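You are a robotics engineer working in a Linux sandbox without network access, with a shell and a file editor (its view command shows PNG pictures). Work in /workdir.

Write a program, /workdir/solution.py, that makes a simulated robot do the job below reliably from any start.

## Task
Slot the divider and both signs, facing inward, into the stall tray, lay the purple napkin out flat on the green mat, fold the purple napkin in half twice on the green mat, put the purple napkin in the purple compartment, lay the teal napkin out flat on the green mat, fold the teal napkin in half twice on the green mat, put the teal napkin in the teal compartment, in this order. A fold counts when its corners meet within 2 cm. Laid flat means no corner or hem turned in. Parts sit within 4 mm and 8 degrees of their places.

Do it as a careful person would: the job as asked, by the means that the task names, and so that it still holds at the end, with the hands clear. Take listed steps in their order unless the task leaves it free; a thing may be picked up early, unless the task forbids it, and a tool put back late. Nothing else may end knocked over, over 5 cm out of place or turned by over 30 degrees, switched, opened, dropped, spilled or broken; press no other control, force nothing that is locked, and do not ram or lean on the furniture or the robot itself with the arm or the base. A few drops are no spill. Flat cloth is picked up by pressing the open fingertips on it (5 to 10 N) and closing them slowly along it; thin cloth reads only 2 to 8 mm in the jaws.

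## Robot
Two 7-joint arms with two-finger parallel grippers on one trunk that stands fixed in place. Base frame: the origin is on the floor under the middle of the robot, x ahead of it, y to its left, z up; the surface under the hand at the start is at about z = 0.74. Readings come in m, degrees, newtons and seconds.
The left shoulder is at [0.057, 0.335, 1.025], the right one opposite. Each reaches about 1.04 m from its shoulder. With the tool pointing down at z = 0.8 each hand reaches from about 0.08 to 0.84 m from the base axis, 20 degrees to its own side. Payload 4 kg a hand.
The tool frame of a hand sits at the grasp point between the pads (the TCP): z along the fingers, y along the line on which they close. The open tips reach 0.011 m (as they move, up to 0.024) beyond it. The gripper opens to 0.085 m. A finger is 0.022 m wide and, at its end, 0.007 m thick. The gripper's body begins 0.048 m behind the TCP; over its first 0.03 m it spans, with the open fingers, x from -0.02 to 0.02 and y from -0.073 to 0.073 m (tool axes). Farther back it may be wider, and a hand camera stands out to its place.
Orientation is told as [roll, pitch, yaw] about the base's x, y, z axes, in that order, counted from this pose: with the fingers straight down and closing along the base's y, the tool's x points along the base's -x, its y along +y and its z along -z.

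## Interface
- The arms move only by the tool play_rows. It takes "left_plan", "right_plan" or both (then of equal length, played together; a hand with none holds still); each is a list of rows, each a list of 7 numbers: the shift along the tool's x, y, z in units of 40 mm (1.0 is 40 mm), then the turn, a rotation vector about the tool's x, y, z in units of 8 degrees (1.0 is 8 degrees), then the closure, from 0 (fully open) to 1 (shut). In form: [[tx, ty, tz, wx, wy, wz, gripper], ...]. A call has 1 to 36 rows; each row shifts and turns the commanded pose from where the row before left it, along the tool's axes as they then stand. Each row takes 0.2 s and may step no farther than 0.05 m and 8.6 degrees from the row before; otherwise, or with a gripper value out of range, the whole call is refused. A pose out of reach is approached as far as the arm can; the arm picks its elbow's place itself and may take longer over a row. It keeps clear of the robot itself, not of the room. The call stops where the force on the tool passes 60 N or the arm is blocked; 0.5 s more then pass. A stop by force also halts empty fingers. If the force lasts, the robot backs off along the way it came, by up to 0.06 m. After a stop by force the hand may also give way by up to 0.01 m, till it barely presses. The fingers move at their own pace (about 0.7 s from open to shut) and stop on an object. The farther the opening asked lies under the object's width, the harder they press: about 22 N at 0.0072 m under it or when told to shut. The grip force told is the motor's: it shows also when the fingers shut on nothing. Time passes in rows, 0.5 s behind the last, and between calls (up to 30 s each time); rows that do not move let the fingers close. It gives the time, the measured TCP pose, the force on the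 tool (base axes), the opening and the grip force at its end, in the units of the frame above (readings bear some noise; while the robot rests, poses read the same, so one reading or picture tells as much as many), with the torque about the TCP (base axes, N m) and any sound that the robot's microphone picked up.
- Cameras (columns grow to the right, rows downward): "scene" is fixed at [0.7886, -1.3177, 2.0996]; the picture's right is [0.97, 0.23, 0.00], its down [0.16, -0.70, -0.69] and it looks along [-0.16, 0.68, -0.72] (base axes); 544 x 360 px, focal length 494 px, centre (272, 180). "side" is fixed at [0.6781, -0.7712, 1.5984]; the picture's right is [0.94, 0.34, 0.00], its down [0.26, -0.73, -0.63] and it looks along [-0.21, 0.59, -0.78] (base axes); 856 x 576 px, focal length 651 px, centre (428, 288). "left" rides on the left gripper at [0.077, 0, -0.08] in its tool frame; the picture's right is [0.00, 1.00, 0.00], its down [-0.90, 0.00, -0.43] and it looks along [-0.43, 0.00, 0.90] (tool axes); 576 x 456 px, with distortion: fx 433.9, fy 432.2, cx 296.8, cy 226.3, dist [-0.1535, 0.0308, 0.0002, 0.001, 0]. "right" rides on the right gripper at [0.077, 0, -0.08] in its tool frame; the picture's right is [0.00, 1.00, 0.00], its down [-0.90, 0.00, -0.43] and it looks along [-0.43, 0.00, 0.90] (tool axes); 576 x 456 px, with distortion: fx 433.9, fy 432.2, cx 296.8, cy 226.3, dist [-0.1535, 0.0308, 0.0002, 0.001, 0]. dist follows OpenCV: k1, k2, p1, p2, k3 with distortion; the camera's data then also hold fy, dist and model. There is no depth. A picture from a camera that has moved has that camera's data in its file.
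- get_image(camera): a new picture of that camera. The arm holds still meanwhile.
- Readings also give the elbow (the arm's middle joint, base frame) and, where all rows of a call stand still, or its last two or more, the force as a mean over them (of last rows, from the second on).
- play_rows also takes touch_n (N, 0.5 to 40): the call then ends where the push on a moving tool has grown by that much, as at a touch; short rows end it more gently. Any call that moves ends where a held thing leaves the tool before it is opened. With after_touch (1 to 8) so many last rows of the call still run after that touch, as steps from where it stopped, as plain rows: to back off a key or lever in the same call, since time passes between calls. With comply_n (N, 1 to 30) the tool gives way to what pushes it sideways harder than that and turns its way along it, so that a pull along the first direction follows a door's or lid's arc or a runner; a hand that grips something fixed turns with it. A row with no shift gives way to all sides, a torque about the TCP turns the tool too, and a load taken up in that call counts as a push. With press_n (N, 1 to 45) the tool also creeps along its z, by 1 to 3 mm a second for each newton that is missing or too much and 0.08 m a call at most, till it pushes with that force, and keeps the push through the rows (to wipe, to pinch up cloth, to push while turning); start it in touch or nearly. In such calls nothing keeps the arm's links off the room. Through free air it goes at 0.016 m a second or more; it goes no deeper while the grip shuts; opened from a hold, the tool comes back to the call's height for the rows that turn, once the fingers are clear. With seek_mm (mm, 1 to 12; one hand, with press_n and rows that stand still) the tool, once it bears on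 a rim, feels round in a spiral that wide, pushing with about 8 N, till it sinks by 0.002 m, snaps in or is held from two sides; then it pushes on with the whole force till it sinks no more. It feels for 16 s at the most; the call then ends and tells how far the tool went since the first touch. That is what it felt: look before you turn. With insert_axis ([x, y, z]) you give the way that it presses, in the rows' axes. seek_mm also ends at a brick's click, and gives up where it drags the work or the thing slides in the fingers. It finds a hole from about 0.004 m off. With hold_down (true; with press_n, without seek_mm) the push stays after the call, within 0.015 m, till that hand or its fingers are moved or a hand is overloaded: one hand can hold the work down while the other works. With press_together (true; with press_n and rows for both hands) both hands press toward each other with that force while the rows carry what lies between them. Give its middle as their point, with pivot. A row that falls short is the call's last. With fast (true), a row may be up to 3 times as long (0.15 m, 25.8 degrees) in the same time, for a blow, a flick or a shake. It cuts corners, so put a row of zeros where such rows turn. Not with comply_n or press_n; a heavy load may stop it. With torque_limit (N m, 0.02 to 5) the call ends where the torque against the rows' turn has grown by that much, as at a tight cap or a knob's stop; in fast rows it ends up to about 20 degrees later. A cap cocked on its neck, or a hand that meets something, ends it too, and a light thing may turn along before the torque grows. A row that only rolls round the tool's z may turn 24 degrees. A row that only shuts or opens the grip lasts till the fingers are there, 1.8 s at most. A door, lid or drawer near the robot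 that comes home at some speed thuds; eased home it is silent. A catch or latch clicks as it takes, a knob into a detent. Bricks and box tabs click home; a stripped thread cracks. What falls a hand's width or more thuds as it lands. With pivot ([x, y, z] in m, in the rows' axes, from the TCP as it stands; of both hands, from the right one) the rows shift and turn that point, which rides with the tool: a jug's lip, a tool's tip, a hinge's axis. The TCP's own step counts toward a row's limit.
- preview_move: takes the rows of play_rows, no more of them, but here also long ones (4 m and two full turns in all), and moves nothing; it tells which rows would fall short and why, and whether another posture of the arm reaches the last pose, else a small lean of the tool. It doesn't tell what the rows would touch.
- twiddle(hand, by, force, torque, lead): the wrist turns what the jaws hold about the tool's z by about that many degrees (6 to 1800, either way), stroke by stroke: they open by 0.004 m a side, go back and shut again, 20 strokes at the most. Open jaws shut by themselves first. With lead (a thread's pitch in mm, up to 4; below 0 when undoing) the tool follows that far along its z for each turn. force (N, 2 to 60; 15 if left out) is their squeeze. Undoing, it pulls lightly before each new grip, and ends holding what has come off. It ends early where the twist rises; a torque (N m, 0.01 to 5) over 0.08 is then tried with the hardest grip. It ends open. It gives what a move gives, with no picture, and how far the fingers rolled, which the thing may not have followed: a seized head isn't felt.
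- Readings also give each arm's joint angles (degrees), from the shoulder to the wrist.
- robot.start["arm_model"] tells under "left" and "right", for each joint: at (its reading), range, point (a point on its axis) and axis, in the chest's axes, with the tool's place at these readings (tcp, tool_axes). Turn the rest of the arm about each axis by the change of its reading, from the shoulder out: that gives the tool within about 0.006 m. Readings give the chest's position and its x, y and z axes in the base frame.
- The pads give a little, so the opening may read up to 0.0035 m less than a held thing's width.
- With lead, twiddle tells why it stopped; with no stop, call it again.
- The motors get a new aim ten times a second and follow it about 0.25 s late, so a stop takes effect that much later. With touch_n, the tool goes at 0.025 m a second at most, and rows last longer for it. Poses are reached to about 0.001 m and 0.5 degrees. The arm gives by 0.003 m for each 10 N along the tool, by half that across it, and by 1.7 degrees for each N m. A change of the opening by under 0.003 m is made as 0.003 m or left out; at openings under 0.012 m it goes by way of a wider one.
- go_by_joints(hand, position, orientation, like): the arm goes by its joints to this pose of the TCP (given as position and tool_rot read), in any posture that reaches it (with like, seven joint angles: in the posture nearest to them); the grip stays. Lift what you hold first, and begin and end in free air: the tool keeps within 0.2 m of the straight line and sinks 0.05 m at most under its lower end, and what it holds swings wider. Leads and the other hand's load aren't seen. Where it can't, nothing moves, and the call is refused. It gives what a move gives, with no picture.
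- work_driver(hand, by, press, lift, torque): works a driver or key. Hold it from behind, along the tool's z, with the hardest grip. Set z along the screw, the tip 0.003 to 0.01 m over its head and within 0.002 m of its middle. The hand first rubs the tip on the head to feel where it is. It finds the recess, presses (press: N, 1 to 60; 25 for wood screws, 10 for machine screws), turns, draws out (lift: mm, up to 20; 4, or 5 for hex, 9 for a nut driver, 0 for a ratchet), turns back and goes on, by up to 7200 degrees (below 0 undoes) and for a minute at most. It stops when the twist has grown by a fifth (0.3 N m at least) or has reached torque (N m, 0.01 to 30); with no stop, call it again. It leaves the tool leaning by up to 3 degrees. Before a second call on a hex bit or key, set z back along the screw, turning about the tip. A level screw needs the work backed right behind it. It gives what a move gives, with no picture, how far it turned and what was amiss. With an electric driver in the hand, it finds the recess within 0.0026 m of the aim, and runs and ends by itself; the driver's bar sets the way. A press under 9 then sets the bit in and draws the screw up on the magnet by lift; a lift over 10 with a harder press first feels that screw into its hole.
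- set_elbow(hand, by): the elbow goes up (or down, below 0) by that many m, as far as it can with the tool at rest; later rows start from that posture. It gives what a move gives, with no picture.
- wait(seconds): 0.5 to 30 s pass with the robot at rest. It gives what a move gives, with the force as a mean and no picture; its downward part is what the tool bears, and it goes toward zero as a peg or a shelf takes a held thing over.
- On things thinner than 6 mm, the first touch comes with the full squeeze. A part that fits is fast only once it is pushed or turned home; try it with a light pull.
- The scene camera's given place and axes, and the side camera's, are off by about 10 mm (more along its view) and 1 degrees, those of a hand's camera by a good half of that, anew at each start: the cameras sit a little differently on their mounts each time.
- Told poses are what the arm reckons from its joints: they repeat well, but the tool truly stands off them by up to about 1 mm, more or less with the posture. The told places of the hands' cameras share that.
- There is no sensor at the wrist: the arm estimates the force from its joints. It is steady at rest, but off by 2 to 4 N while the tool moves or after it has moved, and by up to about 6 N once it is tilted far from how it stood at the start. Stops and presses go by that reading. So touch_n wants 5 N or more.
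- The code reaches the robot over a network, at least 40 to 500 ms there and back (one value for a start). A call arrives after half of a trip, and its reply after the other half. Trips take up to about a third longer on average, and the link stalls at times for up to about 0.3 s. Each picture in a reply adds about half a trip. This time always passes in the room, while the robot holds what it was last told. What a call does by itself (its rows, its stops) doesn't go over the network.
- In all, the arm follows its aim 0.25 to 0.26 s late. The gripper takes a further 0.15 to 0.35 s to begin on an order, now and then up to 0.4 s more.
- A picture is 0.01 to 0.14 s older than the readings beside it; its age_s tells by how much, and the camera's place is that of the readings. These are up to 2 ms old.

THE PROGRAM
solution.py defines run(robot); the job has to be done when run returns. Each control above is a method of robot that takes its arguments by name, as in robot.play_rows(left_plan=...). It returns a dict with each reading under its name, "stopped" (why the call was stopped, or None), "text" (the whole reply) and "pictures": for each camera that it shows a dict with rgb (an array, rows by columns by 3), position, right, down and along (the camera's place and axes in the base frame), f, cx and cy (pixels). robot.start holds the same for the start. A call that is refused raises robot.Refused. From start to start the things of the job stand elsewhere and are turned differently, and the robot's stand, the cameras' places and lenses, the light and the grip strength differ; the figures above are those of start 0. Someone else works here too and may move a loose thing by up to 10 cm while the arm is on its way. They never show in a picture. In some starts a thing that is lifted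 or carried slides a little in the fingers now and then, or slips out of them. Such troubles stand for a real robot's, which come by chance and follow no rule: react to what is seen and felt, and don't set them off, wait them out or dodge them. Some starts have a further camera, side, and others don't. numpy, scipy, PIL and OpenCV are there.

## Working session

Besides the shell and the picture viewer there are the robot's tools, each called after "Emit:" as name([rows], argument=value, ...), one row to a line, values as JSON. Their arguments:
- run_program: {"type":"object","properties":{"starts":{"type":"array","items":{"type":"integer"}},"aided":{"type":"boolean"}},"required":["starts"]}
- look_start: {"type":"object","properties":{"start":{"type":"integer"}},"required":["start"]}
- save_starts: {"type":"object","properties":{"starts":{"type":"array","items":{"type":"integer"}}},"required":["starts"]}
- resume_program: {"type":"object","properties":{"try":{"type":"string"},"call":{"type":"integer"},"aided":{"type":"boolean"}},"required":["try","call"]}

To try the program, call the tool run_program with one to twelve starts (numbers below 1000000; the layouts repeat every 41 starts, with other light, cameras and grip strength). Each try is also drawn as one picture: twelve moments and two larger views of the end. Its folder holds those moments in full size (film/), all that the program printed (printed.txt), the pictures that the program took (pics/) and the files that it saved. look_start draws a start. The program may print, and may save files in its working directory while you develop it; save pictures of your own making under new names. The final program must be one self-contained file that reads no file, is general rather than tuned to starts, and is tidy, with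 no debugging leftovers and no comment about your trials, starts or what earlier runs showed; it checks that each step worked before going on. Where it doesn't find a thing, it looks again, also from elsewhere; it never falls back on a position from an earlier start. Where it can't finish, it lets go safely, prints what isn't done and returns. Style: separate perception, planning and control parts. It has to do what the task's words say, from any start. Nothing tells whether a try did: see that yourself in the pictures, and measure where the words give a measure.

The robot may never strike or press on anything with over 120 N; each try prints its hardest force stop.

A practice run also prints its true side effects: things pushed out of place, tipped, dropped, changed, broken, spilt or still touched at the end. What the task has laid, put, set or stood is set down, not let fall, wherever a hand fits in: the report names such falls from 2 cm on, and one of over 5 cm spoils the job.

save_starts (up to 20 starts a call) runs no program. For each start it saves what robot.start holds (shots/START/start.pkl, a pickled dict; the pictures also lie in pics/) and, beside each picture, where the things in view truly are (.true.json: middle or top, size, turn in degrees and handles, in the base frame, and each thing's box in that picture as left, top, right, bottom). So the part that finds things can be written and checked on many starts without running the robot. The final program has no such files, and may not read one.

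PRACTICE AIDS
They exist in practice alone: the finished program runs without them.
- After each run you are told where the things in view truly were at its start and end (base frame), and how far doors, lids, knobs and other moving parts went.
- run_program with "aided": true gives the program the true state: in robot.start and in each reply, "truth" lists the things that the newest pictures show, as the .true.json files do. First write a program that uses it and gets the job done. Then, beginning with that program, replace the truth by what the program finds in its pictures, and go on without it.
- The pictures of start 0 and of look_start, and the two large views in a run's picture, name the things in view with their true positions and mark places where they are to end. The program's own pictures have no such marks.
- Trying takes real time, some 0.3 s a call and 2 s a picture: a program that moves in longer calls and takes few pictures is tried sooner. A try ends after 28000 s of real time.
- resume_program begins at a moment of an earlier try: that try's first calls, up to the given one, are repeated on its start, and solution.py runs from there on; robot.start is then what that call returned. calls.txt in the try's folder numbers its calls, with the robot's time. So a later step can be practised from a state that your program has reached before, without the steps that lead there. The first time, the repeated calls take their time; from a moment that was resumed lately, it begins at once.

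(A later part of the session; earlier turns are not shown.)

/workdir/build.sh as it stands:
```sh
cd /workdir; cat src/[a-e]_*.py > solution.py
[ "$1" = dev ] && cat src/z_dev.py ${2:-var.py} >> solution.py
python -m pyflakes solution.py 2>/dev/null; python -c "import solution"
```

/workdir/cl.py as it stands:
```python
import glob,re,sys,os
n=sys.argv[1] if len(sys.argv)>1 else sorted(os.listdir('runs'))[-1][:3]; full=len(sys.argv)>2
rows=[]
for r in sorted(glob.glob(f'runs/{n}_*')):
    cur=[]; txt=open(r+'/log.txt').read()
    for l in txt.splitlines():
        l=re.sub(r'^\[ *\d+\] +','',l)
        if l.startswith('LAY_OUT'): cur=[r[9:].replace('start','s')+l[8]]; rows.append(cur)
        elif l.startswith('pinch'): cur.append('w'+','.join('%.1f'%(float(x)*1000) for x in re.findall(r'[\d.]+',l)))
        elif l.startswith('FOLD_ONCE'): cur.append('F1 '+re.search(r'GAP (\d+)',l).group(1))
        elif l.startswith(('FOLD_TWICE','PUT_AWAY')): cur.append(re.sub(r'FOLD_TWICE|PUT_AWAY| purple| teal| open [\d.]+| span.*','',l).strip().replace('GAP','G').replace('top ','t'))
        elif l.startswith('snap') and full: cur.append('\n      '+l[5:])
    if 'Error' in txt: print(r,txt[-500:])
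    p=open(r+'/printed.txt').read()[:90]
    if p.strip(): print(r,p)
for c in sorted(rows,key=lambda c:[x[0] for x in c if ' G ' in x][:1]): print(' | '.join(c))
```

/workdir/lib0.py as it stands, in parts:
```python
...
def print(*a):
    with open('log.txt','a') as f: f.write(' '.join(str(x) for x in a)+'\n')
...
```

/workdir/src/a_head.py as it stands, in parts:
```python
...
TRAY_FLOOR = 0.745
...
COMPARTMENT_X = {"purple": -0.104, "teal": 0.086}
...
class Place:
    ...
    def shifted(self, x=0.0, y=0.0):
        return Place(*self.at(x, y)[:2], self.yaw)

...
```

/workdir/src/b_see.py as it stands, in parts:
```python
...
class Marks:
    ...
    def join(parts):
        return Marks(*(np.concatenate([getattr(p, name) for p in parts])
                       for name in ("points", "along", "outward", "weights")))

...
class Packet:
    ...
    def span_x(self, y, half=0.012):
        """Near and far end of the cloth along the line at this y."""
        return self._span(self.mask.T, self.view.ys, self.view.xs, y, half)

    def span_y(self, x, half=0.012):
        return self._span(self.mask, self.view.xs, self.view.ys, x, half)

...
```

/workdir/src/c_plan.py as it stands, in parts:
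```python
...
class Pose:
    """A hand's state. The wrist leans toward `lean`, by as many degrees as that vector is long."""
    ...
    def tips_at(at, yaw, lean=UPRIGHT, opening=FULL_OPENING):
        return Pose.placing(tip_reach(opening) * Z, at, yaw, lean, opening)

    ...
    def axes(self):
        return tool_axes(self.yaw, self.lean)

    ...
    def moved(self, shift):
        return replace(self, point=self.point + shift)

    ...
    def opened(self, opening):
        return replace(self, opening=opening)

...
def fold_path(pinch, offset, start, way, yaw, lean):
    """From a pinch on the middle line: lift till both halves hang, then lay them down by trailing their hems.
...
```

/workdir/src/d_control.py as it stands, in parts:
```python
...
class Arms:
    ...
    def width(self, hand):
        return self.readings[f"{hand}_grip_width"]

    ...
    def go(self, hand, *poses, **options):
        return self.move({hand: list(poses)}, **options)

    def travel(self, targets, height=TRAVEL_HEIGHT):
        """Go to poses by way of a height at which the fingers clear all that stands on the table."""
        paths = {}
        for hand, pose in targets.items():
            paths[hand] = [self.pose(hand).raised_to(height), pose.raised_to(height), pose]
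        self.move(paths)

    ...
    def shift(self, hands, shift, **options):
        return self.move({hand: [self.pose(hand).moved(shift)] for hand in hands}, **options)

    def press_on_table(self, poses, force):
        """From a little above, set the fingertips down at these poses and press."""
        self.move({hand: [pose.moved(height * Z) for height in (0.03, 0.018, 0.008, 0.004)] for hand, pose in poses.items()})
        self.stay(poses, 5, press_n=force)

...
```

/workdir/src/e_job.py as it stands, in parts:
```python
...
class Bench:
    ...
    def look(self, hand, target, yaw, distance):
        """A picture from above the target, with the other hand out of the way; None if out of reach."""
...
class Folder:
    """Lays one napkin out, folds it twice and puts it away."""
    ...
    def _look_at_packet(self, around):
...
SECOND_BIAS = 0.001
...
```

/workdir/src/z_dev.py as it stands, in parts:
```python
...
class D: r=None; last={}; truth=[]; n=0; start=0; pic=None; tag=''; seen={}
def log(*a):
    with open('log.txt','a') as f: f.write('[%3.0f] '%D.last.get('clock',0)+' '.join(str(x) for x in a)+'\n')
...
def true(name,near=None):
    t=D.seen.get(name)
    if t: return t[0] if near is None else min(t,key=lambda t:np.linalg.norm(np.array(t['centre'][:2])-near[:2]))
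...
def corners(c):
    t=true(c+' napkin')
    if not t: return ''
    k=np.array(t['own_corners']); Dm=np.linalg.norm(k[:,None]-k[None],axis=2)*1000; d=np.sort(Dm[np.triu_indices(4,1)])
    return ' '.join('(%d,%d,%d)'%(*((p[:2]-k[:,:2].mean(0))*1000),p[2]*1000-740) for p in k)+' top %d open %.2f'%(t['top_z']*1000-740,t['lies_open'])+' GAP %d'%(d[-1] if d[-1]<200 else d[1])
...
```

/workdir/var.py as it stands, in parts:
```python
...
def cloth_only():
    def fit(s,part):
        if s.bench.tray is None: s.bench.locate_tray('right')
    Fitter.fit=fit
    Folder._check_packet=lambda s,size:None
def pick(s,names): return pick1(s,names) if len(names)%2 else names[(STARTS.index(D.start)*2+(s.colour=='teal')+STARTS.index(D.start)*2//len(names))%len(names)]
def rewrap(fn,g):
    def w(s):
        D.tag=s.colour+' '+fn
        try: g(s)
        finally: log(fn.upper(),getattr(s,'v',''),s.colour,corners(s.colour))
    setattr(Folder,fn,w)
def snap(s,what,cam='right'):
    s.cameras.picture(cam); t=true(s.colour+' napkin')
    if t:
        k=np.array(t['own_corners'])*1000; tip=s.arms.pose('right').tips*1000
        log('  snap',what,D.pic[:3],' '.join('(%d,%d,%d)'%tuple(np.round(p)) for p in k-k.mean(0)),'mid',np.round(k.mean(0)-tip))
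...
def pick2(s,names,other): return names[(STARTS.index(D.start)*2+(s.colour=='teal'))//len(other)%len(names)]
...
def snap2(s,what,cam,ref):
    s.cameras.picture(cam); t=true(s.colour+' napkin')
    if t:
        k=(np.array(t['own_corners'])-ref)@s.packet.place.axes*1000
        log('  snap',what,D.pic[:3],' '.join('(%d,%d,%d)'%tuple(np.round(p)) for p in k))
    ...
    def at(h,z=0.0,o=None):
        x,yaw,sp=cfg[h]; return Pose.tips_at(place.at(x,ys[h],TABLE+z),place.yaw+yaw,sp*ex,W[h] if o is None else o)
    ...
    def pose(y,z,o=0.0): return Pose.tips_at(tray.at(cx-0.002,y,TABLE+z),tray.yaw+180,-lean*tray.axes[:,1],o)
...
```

```bash
cd /workdir && cat > stat1.py <<'E'
import glob,re,sys,numpy as np,collections
np.set_printoptions(suppress=True,precision=0,linewidth=200)
def K(l):
    k=np.array([[int(x) for x in m] for m in re.findall(r'\((-?\d+),(-?\d+),(-?\d+)\)',l)])[:4].astype(float); return k-k.mean(0)
def G(k): return np.linalg.norm(k[:,None]-k[None],axis=2).max()
def comp(k): return np.r_[(k[0]-k[1])[:2],(k[3]-k[0])[:2],(k[2]-k[1])[:2]]
F=collections.defaultdict(list); S=collections.defaultdict(list)
for n in sys.argv[1:]:
  for r in sorted(glob.glob(f'runs/{n}_*')):
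    a=None
    for l in open(r+'/log.txt'):
        if 'FOLD_TWICE' in l:
            a=K(l) if '(' in l else None; va=l.split('FOLD_TWICE')[1].split()[0]
            if a is not None and G(a)<200: F[n+va[:3]].append(np.r_[comp(a),G(a)])
        if 'PUT_AWAY' in l and a is not None and G(a)<26:
            d=K(l); S[n+l.split('PUT_AWAY')[1].split()[0][:3]].append(np.r_[comp(d)-comp(a),G(a),G(d)])
print('fold2: c0-c1, c3-c0, c2-c1 (median | mad-sd)')
for k,v in sorted(F.items()):
    v=np.array(v); g=v[v[:,-1]<30]
    if len(g): print(k,g[:,:6].mean(0),g[:,:6].std(0),np.sort(v[:,-1]))
print('stow adds')
for k,v in sorted(S.items()):
    v=np.array(v); g=v[v[:,-1]<36]
    if len(g): print(k,g[:,:6].mean(0),g[:,:6].std(0),' '.join('%d>%d'%tuple(x) for x in v[:,-2:]))
E
python stat1.py 024 025 026 027 029 030 031 032
```

```text
fold2: c0-c1, c3-c0, c2-c1 (median | mad-sd)
024pur [0. 2. 1. 2. 2. 6.] [5. 4. 4. 1. 6. 5.] [  5.   6.   7.   9.  10.  11.  18.  22.  38. 116.]
024tea [-2.  4.  1. -0.  0.  7.] [3. 1. 1. 0. 4. 1.] [  6.   6.   7.   9.  11.  11.  42.  78. 140.]
025A [-4.  2.  7.  6.  4.  8.] [3. 5. 5. 4. 6. 2.] [  9.  13.  16.  24.  97. 143.]
025B [ 0.  3.  1.  3. -2.  4.] [4. 5. 5. 4. 2. 2.] [ 5.  6.  9. 11. 17. 46.]
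025C [-8.  1.  2.  2.  0.  7.] [4. 3. 2. 1. 6. 2.] [ 8. 10. 10. 15. 17. 17.]
025D [-1. -2.  4.  2.  3. 10.] [6. 4. 5. 2. 5. 6.] [ 6.  7. 20. 20. 21. 36.]
026B [1. 6. 3. 3. 3. 8.] [7. 3. 4. 4. 4. 4.] [ 8.  9. 10. 12. 18. 23. 59. 74.]
026E [2. 2. 3. 3. 2. 6.] [6. 6. 7. 6. 3. 2.] [ 6.  7.  9.  9. 15. 16. 20. 24.]
026F [ 2.  4.  2.  1. -0.  7.] [7. 4. 5. 2. 8. 6.] [10. 11. 12. 13. 15. 22. 24. 31.]
027P [ 1. -0.  3.  2.  0.  5.] [4. 6. 6. 3. 4. 2.] [ 5.  7.  8. 15. 22. 73.]
027Q [-4. 17.  8.  2. -0. 20.] [10.  7.  7.  2.  5.  7.] [19. 23. 25. 29. 36. 63.]
027R [-3. -3.  6.  6.  2.  5.] [4. 7. 3. 3. 2. 2.] [ 9. 11. 11. 12. 22.]
027S [-4. 15. 18.  2. 12.  9.] [ 2. 11.  4.  6.  7.  6.] [ 19.  29.  29.  55.  84. 105.]
029A [ 0.  6.  2.  2.  6. 12.] [4. 4. 4. 4. 2. 4.] [13. 14. 14. 16. 17. 20.]
029B [-4.  6.  3.  3.  0. 10.] [8. 6. 4. 3. 8. 6.] [11. 13. 22. 22. 32.]
029C [ 3.  8. -1. -1.  1.  8.] [0. 0. 0. 0. 0. 0.] [  9.  34.  94.  98. 155.]
029D [1. 5. 2. 1. 2. 5.] [4. 2. 3. 1. 2. 2.] [ 7.  7.  8.  8. 13.]
030D [-1.  8.  1. -0.  4.  8.] [6. 6. 4. 5. 3. 4.] [ 9. 12. 13. 14. 14. 18. 39. 40.]
030E [ 1.  9. -0. -0.  4. 10.] [2. 5. 1. 2. 4. 4.] [ 5. 13. 18. 32. 46. 82.]
030F [0. 8. 2. 1. 1. 8.] [2. 2. 2. 3. 2. 1.] [  9.  10.  10.  11.  11.  14.  63. 110.]
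031G [-6. -1.  3.  3.  7. 13.] [ 3.  2.  4.  2.  5. 10.] [ 13.  16.  29. 113. 130. 136.]
031H [-14.   1.   6.  12.  -4.  13.] [6. 6. 2. 3. 7. 3.] [11. 13. 19. 23. 24. 29.]
031I [-9. -3.  6. 11. -0. 11.] [2. 2. 4. 3. 4. 3.] [12. 16. 18. 19. 20. 34.]
032J [-8. -1.  9.  9.  3.  8.] [1. 1. 3. 2. 2. 2.] [ 14.  16.  17.  88.  92. 118. 126.]
032K [-1.  6.  1. -1.  9. 17.] [0. 0. 0. 0. 0. 0.] [ 19.  31.  64.  93. 109. 138. 181.]
032L [-8.  2.  1.  1. -1.  7.] [6. 6. 3. 3. 3. 5.] [ 8.  9. 10. 12. 17. 25.]
stow adds
024pur [-2. -4.  4.  4. -0.  1.] [3. 3. 6. 5. 4. 5.] 6>5 4>8 10>13 11>18 7>7 18>25 9>12 22>23
024tea [ 2. -1.  2.  1.  0. -1.] [3. 2. 2. 1. 4. 3.] 8>7 7>10 6>5 10>44 6>4 10>16
025pur [-4. -8.  4.  6. -5. -3.] [ 6. 10.  4.  5.  8. 10.] 16>42 17>28 20>28 4>13 24>39 15>10 17>20 6>12 8>12
025tea [-2. -6.  2.  3. -4. -4.] [4. 2. 2. 3. 2. 2.] 10>13 9>39 6>10 9>14 13>11 16>39 6>9 19>21 9>14 9>10 20>18
026a [-3. -3.  2.  2. -4. -2.] [3. 2. 2. 2. 2. 3.] 7>7 15>17 11>16 22>16 9>6 15>8 20>12 13>15
026b [-1. -4.  2.  1. -1. -1.] [3. 2. 2. 2. 2. 2.] 12>6 6>5 23>27 10>8 8>13 22>19 9>8 24>26
026c [-10. -13.   5.   7.  -6.  -4.] [3. 3. 4. 3. 4. 3.] 18>9 7>12 9>25 15>11 11>26
027a [-5. -7.  5.  5. -4. -3.] [4. 7. 4. 4. 2. 5.] 5>4 19>28 10>20 12>19 8>12 22>12 22>24 7>5 19>29 21>29 10>10 7>8 25>23 15>27
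029b [-6. -9.  4.  5. -3. -3.] [6. 5. 5. 5. 6. 4.] 20>28 21>23 14>19 13>13 7>18 22>16 8>31 12>7 13>10 6>12 16>13 8>8 13>18 11>13 7>11 16>24
030a [-16. -14.   9.   9.  -5.  -3.] [5. 6. 5. 5. 2. 3.] 14>35 13>14 9>13 10>21
030g [-10. -12.   6.  10.  -4.  -1.] [5. 4. 3. 2. 2. 6.] 9>43 14>55 10>16 12>15 13>59 11>19 17>12
030h [-10.  -9.   4.   4.  -5.  -3.] [2. 4. 2. 3. 2. 0.] 9>47 13>19 5>12 18>16
031c [ 7. 14.  3. -1.  2.  6.] [12.  5.  6.  3.  5.  3.] 24>31 17>17 15>27 11>22
031l [ -7. -10.   5.   8.  -5.  -2.] [6. 4. 1. 3. 3. 3.] 12>33 12>21 12>18 20>29
031m [-10. -11.   6.   6.  -4.   0.] [2. 6. 4. 4. 1. 7.] 16>87 19>65 23>33 19>34
032l [-10. -15.  10.  10.  -6.  -2.] [4. 0. 0. 0. 0. 0.] 9>21 17>47 11>19
032n [-17. -12.   5.   6. -10.  -6.] [8. 8. 2. 4. 3. 5.] 19>32 9>23 16>24 16>37 25>33
032o [-14. -17.   2.   6. -12.  -9.] [4. 2. 4. 2. 0. 3.] 13>23 8>22
```

```bash
cd /workdir && cat v27.py; echo ----; sed -n 1,22p v25.py; python cl.py 027 full | grep -B4 -A4 "| [PR] " | cut -c1-170 | head -70
```

```text
STARTS=[1,2,3,4,5,6,7,8,13,15,16,37]
def fold_twice(self):
    v=self.v=pick(self,'PQRS')
    place, mat, arms = self.packet.place, self.bench.mat, self.arms; R=['right']; f=20
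    near,far=self.packet.span_x(0.0); x=near+0.063
    y = np.mean(self.packet.span_y(x - 0.025)) + SECOND_BIAS
    at=lambda x,w:Pose.tips_at(place.at(x, y), place.yaw + 180, opening=w)
    w0={'P':.057,'Q':.057,'R':.057,'S':.030}[v]; first=at(x if v=='P' else far-0.018,w0)
    arms.travel({"right": first.moved(0.04 * Z)})
    eye=Pose(place.at(near-0.045,y,0.777),10.0,-20*X,FULL_OPENING)
    arms.go('left',replace(eye,point=eye.point+[0,0.15,0.12],lean=UPRIGHT),eye.moved(0.03*Z),eye)
    arms.press_on_table({"right": first}, f); total=w0
    if v=='R':
        h=arms.pose('right'); arms.go('right',h,h,*[h.opened(0.047)]*4,press_n=f)
        arms.shift(R,0.04*Z,step=0.01); pinch=at(x,0.057); total=0.067; arms.go('right',pinch.moved(0.04*Z))
        snap(self,'seed','left'); arms.press_on_table({"right": pinch}, f); arms.pinch(R,f,0.085)
    else: arms.pinch(R, f, 0.085)
    if v in 'QS':
        snap(self,'seed','left'); w=0.03 if v=='Q' else 0.057; total=0.07 if v=='Q' else 0.085
        arms.shift(R,0.008*Z); arms.stay(R,opening=w); pinch=at(x,w)
        arms.go('right',pinch.moved(0.006*Z),step=0.015); snap(self,'slid','left')
        arms.stay(R,5,press_n=f); arms.pinch(R,f,0.085)
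    snap(self,'pinched','left')
    pinch=at(x,total); path=fold_path(pinch, np.zeros(3), mat.at(0.03, 0.17), -mat.axes[:, 1], mat.yaw + 180, 30)
    arms.go('right',at(x,0.0).moved(0.03*Z),step=0.015); snap(self,'raised','left')
    arms.go('left',eye.moved([0,0.1,0.08]),replace(eye,point=eye.point+[0.05,0.3,0.15],lean=UPRIGHT)); self.bench.rest('left')
    self._lay_down({"right": path})
    self._look_at_packet(mat.shifted(0.04, -0.01))
def variant(robot):
    cloth_only(); rewrap('fold_twice',fold_twice); rewrap('put_away',put_away); globals()['EMPTY_WIDTH']=0.0006
----
STARTS=[0,9,10,11,12,14,17,19,20,21,22,23]
def fold_twice(self):
    v=self.v=pick(self,'ABCD')
    place, mat, arms = self.packet.place, self.bench.mat, self.arms
    w,pace,f,dx={'A':(.030,.085,12,.063),'B':(.057,.085,12,.063),'C':(.057,.012,10,.058),'D':(.085,.012,10,.063)}[v]
    near,far=self.packet.span_x(0.0); x=near+dx
    y = np.mean(self.packet.span_y(x - 0.025)) + SECOND_BIAS
    if v=='C':
        seed=Pose.tips_at(place.at(far-0.02, y), place.yaw + 180, opening=0.057)
        arms.travel({"right": seed.moved(0.04 * Z)}); arms.press_on_table({"right": seed}, 10)
        h=arms.pose('right'); arms.go('right',h,h,h.opened(0.05),h.opened(0.043),h.opened(0.043),h.opened(0.043),press_n=10)
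        arms.shift(['right'],0.04*Z,step=0.01); self.cameras.picture('right')
    pinch = Pose.tips_at(place.at(x, y), place.yaw + 180, opening=w)
    if v=='C': arms.go('right',pinch.moved(0.04*Z))
    else: arms.travel({"right": pinch.moved(0.04 * Z)})
    arms.press_on_table({"right": pinch}, f); arms.pinch(["right"], f, pace); self.cameras.picture('right')
    self._lay_down({"right": fold_path(pinch, np.zeros(3), mat.at(0.03, 0.17), -mat.axes[:, 1], mat.yaw + 180, 30)})
    self._look_at_packet(mat.shifted(0.04, -0.01))
def variant(robot):
    cloth_only(); rewrap('fold_twice',fold_twice); globals()['EMPTY_WIDTH']=0.0006
runs/027_start8 Stopped: the right hand does not get to where it is sent. Not done: fold the teal napkin i
s1p | w1.7,2.0 | F1 3 | w5.9 | 
      pinched 064 (-2,112,1) (2,-110,0) (4,-112,0) (-4,110,0) mid [-65.  -5.  -1.] | 
      raised 066 (-6,107,0) (2,-107,0) (6,-113,0) (-2,114,0) mid [-60.  -4. -18.] | P (-24,-24,0) (-13,-13,0) (5,16,0) (33,21,0) t26 G 73 | w1.7 | a (-50,-38,6) (-33,-22,
s13p | w1.6,2.0 | F1 4 | w2.3 | 
      pinched 064 (0,113,1) (0,-112,0) (2,-113,0) (0,111,0) mid [-61.  -1.  -1.] | 
      raised 066 (-4,111,1) (2,-110,0) (6,-111,0) (-4,109,0) mid [-57.  -4. -17.] | P (0,1,1) (0,-3,0) (1,2,0) (0,0,1) t17 G 6 | w2.0 | a (-2,0,7) (1,-2,5) (0,2,6) (0,0,6
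s37t | w1.9,1.9 | F1 1 | w1.9 | 
      pinched 137 (0,112,0) (-1,-112,0) (1,-114,0) (0,112,0) mid [-63.  -0.  -1.] | 
      raised 139 (-2,112,1) (0,-110,0) (3,-112,0) (-1,111,0) mid [-57.  -1. -18.] | P (0,1,1) (-1,-4,0) (0,0,0) (1,3,1) t21 G 7 | w1.9 | a (0,0,7) (0,-3,5) (-1,0,6) (3,2,
s4t | w1.9,1.9 | F1 1 | w4.0 | 
      pinched 143 (-4,106,0) (1,-108,0) (1,-110,0) (2,112,0) mid [-65.  -3.  -1.] | 
      raised 145 (-4,108,0) (0,-107,0) (2,-110,0) (3,110,0) mid [-58.  -2. -18.] | P (0,-2,2) (-8,-6,0) (-2,3,1) (11,5,1) t26 G 23 | w1.9 | a (1,-2,7) (-11,-8,5) (-5,5,6)
s6p | w3.2,1.6 | F1 7 | w3.7 | 
      pinched 065 (1,111,0) (3,-110,0) (-1,-111,0) (-4,110,0) mid [-62.  -4.  -1.] | 
      raised 067 (-1,107,0) (6,-106,0) (3,-108,0) (-7,106,0) mid [-60.  -5. -17.] | P (3,-2,1) (1,1,0) (-2,4,1) (-2,-3,1) t19 G 7 | w2.1 | a (2,-1,7) (3,3,5) (-3,2,6) (-2
s7t | w1.7,1.7 | F1 2 | w2.4 | 
      pinched 137 (-6,109,0) (3,-109,0) (4,-110,0) (-1,111,0) mid [-62.  -7.  -1.] | 
      raised 139 (-8,110,0) (4,-110,0) (8,-110,0) (-3,110,0) mid [-58.  -8. -18.] | P (-3,-8,2) (2,4,0) (-2,7,1) (4,-4,1) t22 G 16 | w1.9 | a (-10,-16,6) (4,6,5) (-3,11,6
s1t | w1.7,2.0 | F1 1 | w2.0 | 
      seed 130 (9,130,0) (-6,-130,0) (-7,-130,0) (5,130,0) mid [-98.   1.  -1.] | 
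      slid 134 (6,136,4) (-8,-134,-3) (-7,-136,-4) (9,136,2) mid [-53.   2.   1.] | w2.0 | 
      pinched 137 (6,131,4) (-9,-130,-4) (-6,-132,-4) (10,132,4) mid [-55.   1.   5.] | 
--
      raised 073 (4,126,1) (-6,-125,0) (-2,-126,0) (6,126,0) mid [-50.  -0. -17.] | Q (1,5,10) (-6,-20,0) (0,8,0) (4,5,1) t40 G 28 | w1.4 | a (-17,-6,13) (-21,-27,5) (16,
s15p | w1.6,2.0 | F1 7 | 
      seed 067 (0,142,1) (-2,-138,0) (4,-142,0) (-3,138,0) mid [-56.  -0. -40.] | w2.0 | 
      pinched 071 (1,110,1) (-3,-106,0) (3,-112,0) (-2,107,0) mid [-61.   2.  -2.] | 
      raised 073 (-1,109,0) (-3,-106,0) (7,-111,0) (-2,107,0) mid [-56.   1. -19.] | R (-1,0,1) (-3,-6,0) (3,2,1) (1,4,1) t21 G 12 | w1.6 | a (-6,-6,6) (-3,-4,5) (0,3,5) 
s16t | w1.9,1.9 | F1 1 | 
      seed 140 (2,140,0) (-1,-140,0) (-2,-140,0) (1,140,0) mid [-57.  -1. -39.] | w1.9 | 
      pinched 144 (2,110,0) (-2,-110,1) (-2,-112,0) (3,110,0) mid [-60.  -1.  -1.] | 
      raised 146 (-1,109,0) (-1,-108,1) (0,-111,0) (2,109,0) mid [-56.  -2. -18.] | R (-3,-5,2) (-1,-2,0) (-1,3,1) (5,4,1) t29 G 13 | w1.9 | a (-6,-9,6) (2,-1,5) (-3,3,6)
s2p | w1.6,2.0 | F1 1 | 
      seed 070 (0,140,0) (0,-140,0) (-1,-140,0) (1,140,0) mid [-59.  -1. -40.] | w2.3 | 
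      pinched 074 (-1,108,0) (-1,-108,0) (-2,-110,0) (3,110,0) mid [-61.  -1.   0.] | 
      raised 076 (-2,106,1) (0,-108,0) (-1,-106,0) (3,106,0) mid [-58.  -2. -20.] | R (-2,-3,1) (-1,0,0) (-2,1,1) (5,2,1) t18 G 9 | w2.0 | a (-3,-5,7) (0,1,5) (-2,1,6) (6
s3t | w1.5,2.0 | F1 1 | 
      seed 140 (-1,140,0) (1,-140,0) (1,-140,0) (0,140,0) mid [-59.  -3. -40.] | w2.7 | 
      pinched 144 (-4,108,0) (2,-110,0) (2,-110,0) (0,112,0) mid [-61.  -6.  -1.] | 
      raised 146 (-6,106,0) (2,-110,0) (2,-110,0) (2,112,0) mid [-58.  -6. -18.] | R (-8,-11,1) (3,4,0) (4,8,0) (1,-1,1) t21 G 23 | w2.0 | a (-9,-13,7) (5,7,5) (2,7,6) (2
s5p | w1.6,1.6 | F1 3 | 
      seed 067 (2,141,1) (-2,-139,0) (1,-141,0) (0,139,0) mid [-58.  -0. -39.] | w2.4 | 
      pinched 071 (-3,110,0) (2,-109,0) (2,-111,0) (-2,110,0) mid [-62.  -4.  -1.] | 
      raised 073 (-4,109,1) (2,-108,0) (4,-109,0) (-2,108,0) mid [-58.  -4. -16.] | R (-4,-3,2) (1,-1,0) (4,4,1) (0,0,1) t24 G 12 | w2.0 | a (-6,-4,7) (3,0,5) (0,3,6) (2,
s8t | w1.4,1.4 | F1 4 | 
      seed 140 (7,141,0) (-6,-138,0) (-4,-140,0) (3,138,0) mid [-54.   3. -40.] | w3.2 | 
      pinched 144 (7,110,0) (-7,-106,0) (-4,-112,0) (5,108,0) mid [-58.   6.  -1.] | R (5,108,1) (-6,-104,1) (-2,-109,0) (3,105,0) t45 G 6
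s15t | w2.0,1.6 | F1 1 | w1.6 | 
      seed 137 (-2,132,0) (4,-132,0) (2,-133,0) (-4,133,0) mid [-110.   -1.   -2.] | 
      slid 141 (22,138,0) (-23,-136,0) (-23,-132,0) (23,131,0) mid [-81.   5.  -3.] | w2.0 | 
      pinched 144 (16,110,0) (-17,-109,0) (-19,-107,0) (19,105,0) mid [-77.  -2.  -2.] | 
```

```bash
cd /workdir
cat > v33.py <<'E'
STARTS=[1,2,3,4,5,6,7,8,13,15,18,37]
def fold_twice(self):
    v=pick(self,'STU'); lean={'l':30,'h':42}[pick2(self,'lh','STU')]; self.v=v+str(lean); f=12
    place, mat, arms = self.packet.place, self.bench.mat, self.arms; R=['right']
    near,far=self.packet.span_x(0.0); x=near+0.063
    y = np.mean(self.packet.span_y(x - 0.025)) + SECOND_BIAS; yf=np.mean(self.packet.span_y(far-0.03,0.008))+SECOND_BIAS
    w0,w1={'S':(.03,0.0),'T':(.057,.043),'U':(.03,.016)}[v]
    seed=Pose.tips_at(place.at(far-0.018,yf),place.yaw+180,opening=w0)
    arms.travel({"right": seed.moved(0.04 * Z)}); arms.press_on_table({"right": seed}, f)
    h=arms.pose('right'); arms.go('right',h,h,*[h.opened(w1)]*4,press_n=f)
    if w1==0: arms.go('right',arms.pose('right').moved(0.004*Z),arms.pose('right').moved(0.004*Z).opened(0.016))
    pinch=Pose.tips_at(place.at(x,y),place.yaw+180,opening=0.057)
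    arms.go('right',arms.pose('right').moved(0.04*Z),pinch.moved(0.04*Z),step=0.015); snap2(self,'seed','right',pinch.tips)
    arms.press_on_table({"right": pinch}, f); arms.pinch(R,f,0.012); snap2(self,'pinched','right',arms.pose('right').tips)
    path=fold_path(pinch, np.zeros(3), mat.at(0.03, 0.17), -mat.axes[:, 1], mat.yaw + 180, lean)
    for stage, step in enumerate((0.015, 0.02, 0.012, 0.007, 0.03)):
        arms.go('right',*path[stage], step=step)
        if stage==2: snap2(self,'laid','right',arms.pose('right').tips)
    self._look_at_packet(mat.shifted(0.04, -0.01))
def gather(self,g):
    arms=self.arms; tray=self.bench.tray; K=np.array(true(self.colour+' napkin')['own_corners']); ex,ey=tray.axes[:,0],tray.axes[:,1]
    u,d=(ex+ey)/2**.5,(ey-ex)/2**.5; f=5
    if g in '13':
        a,b=K@u,K@d; c=u*(a.max()+a.min())/2+d*(b.mean()-0.002)+Z*TRAY_FLOOR; w=min(0.06,np.ptp(a)+0.034)
        p=Pose.tips_at(c,tray.yaw+135,opening=w); arms.travel({'right':p.moved(0.04*Z)}); arms.press_on_table({'right':p},f)
        h=arms.pose('right'); end=0.007 if g=='1' else 0.0
        arms.go('right',h,h,*[h.opened(o) for o in np.arange(w-0.008,0.012,-0.008)],*[h.opened(end)]*4,press_n=f); log('   gather',arms.width('right'))
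        h=arms.pose('right')
        if g=='3': h=h.moved(0.004*Z+0.004*d); arms.go('right',h,step=0.003)
        else: h=h.moved(0.003*Z); arms.go('right',h)
        arms.go('right',h.opened(0.016),h.opened(0.016).moved(0.04*Z),step=0.01)
    else:
        a,b=K@ex,K@ey; pin=b.min()-0.03; out=b.max()+0.005; w=out-pin; end=0.024
        p=Pose.tips_at(ex*(a.mean()+0.006)+ey*(pin+out)/2+Z*TRAY_FLOOR,tray.yaw+180,opening=w)
        arms.travel({'right':p.moved(0.04*Z)}); arms.press_on_table({'right':p},8)
        h=arms.pose('right'); ws=list(np.arange(w-0.005,end,-0.005))+[end]*4; lag=[w]+ws
        arms.go('right',h,h,*[h.opened(o).moved(-ey*(w-l)/2) for o,l in zip(ws,lag)],press_n=8)
        arms.shift(['right'],0.04*Z,step=0.01)
    self.bench.look("right", tray.at(COMPARTMENT_X[self.colour]), 180.0, 0.25); log('GATHER',g,corners(self.colour))
def lay_plain(self,paths):
    for stage, step in enumerate((0.015, 0.02, 0.012, 0.007)): self.arms.go('right',*paths['right'][stage],step=step)
def variant(robot):
    cloth_only(); rewrap('fold_twice',fold_twice); rewrap('put_away',put_away_b); globals()['EMPTY_WIDTH']=0.0006; Folder._lay_down=lambda s,p,o=Folder._lay_down:(o if len(p)==2 else lay_plain)(s,p)
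    put=Folder.put_away
    def both(s):
        put(s); i=STARTS.index(D.start)*2+(s.colour=='teal')
        try: gather(s,'123'[(i+i//3)%3])
        except Trouble as e: log('gather trouble',e); s.arms.shift(['right'],0.05*Z)
    Folder.put_away=both
E
cat vc.py v33.py > var.py; ./build.sh dev
sed -i "s/l.startswith(('FOLD_TWICE','PUT_AWAY'))/l.startswith(('FOLD_TWICE','PUT_AWAY','GATHER'))/" cl.py
```

```text
(no output)
```

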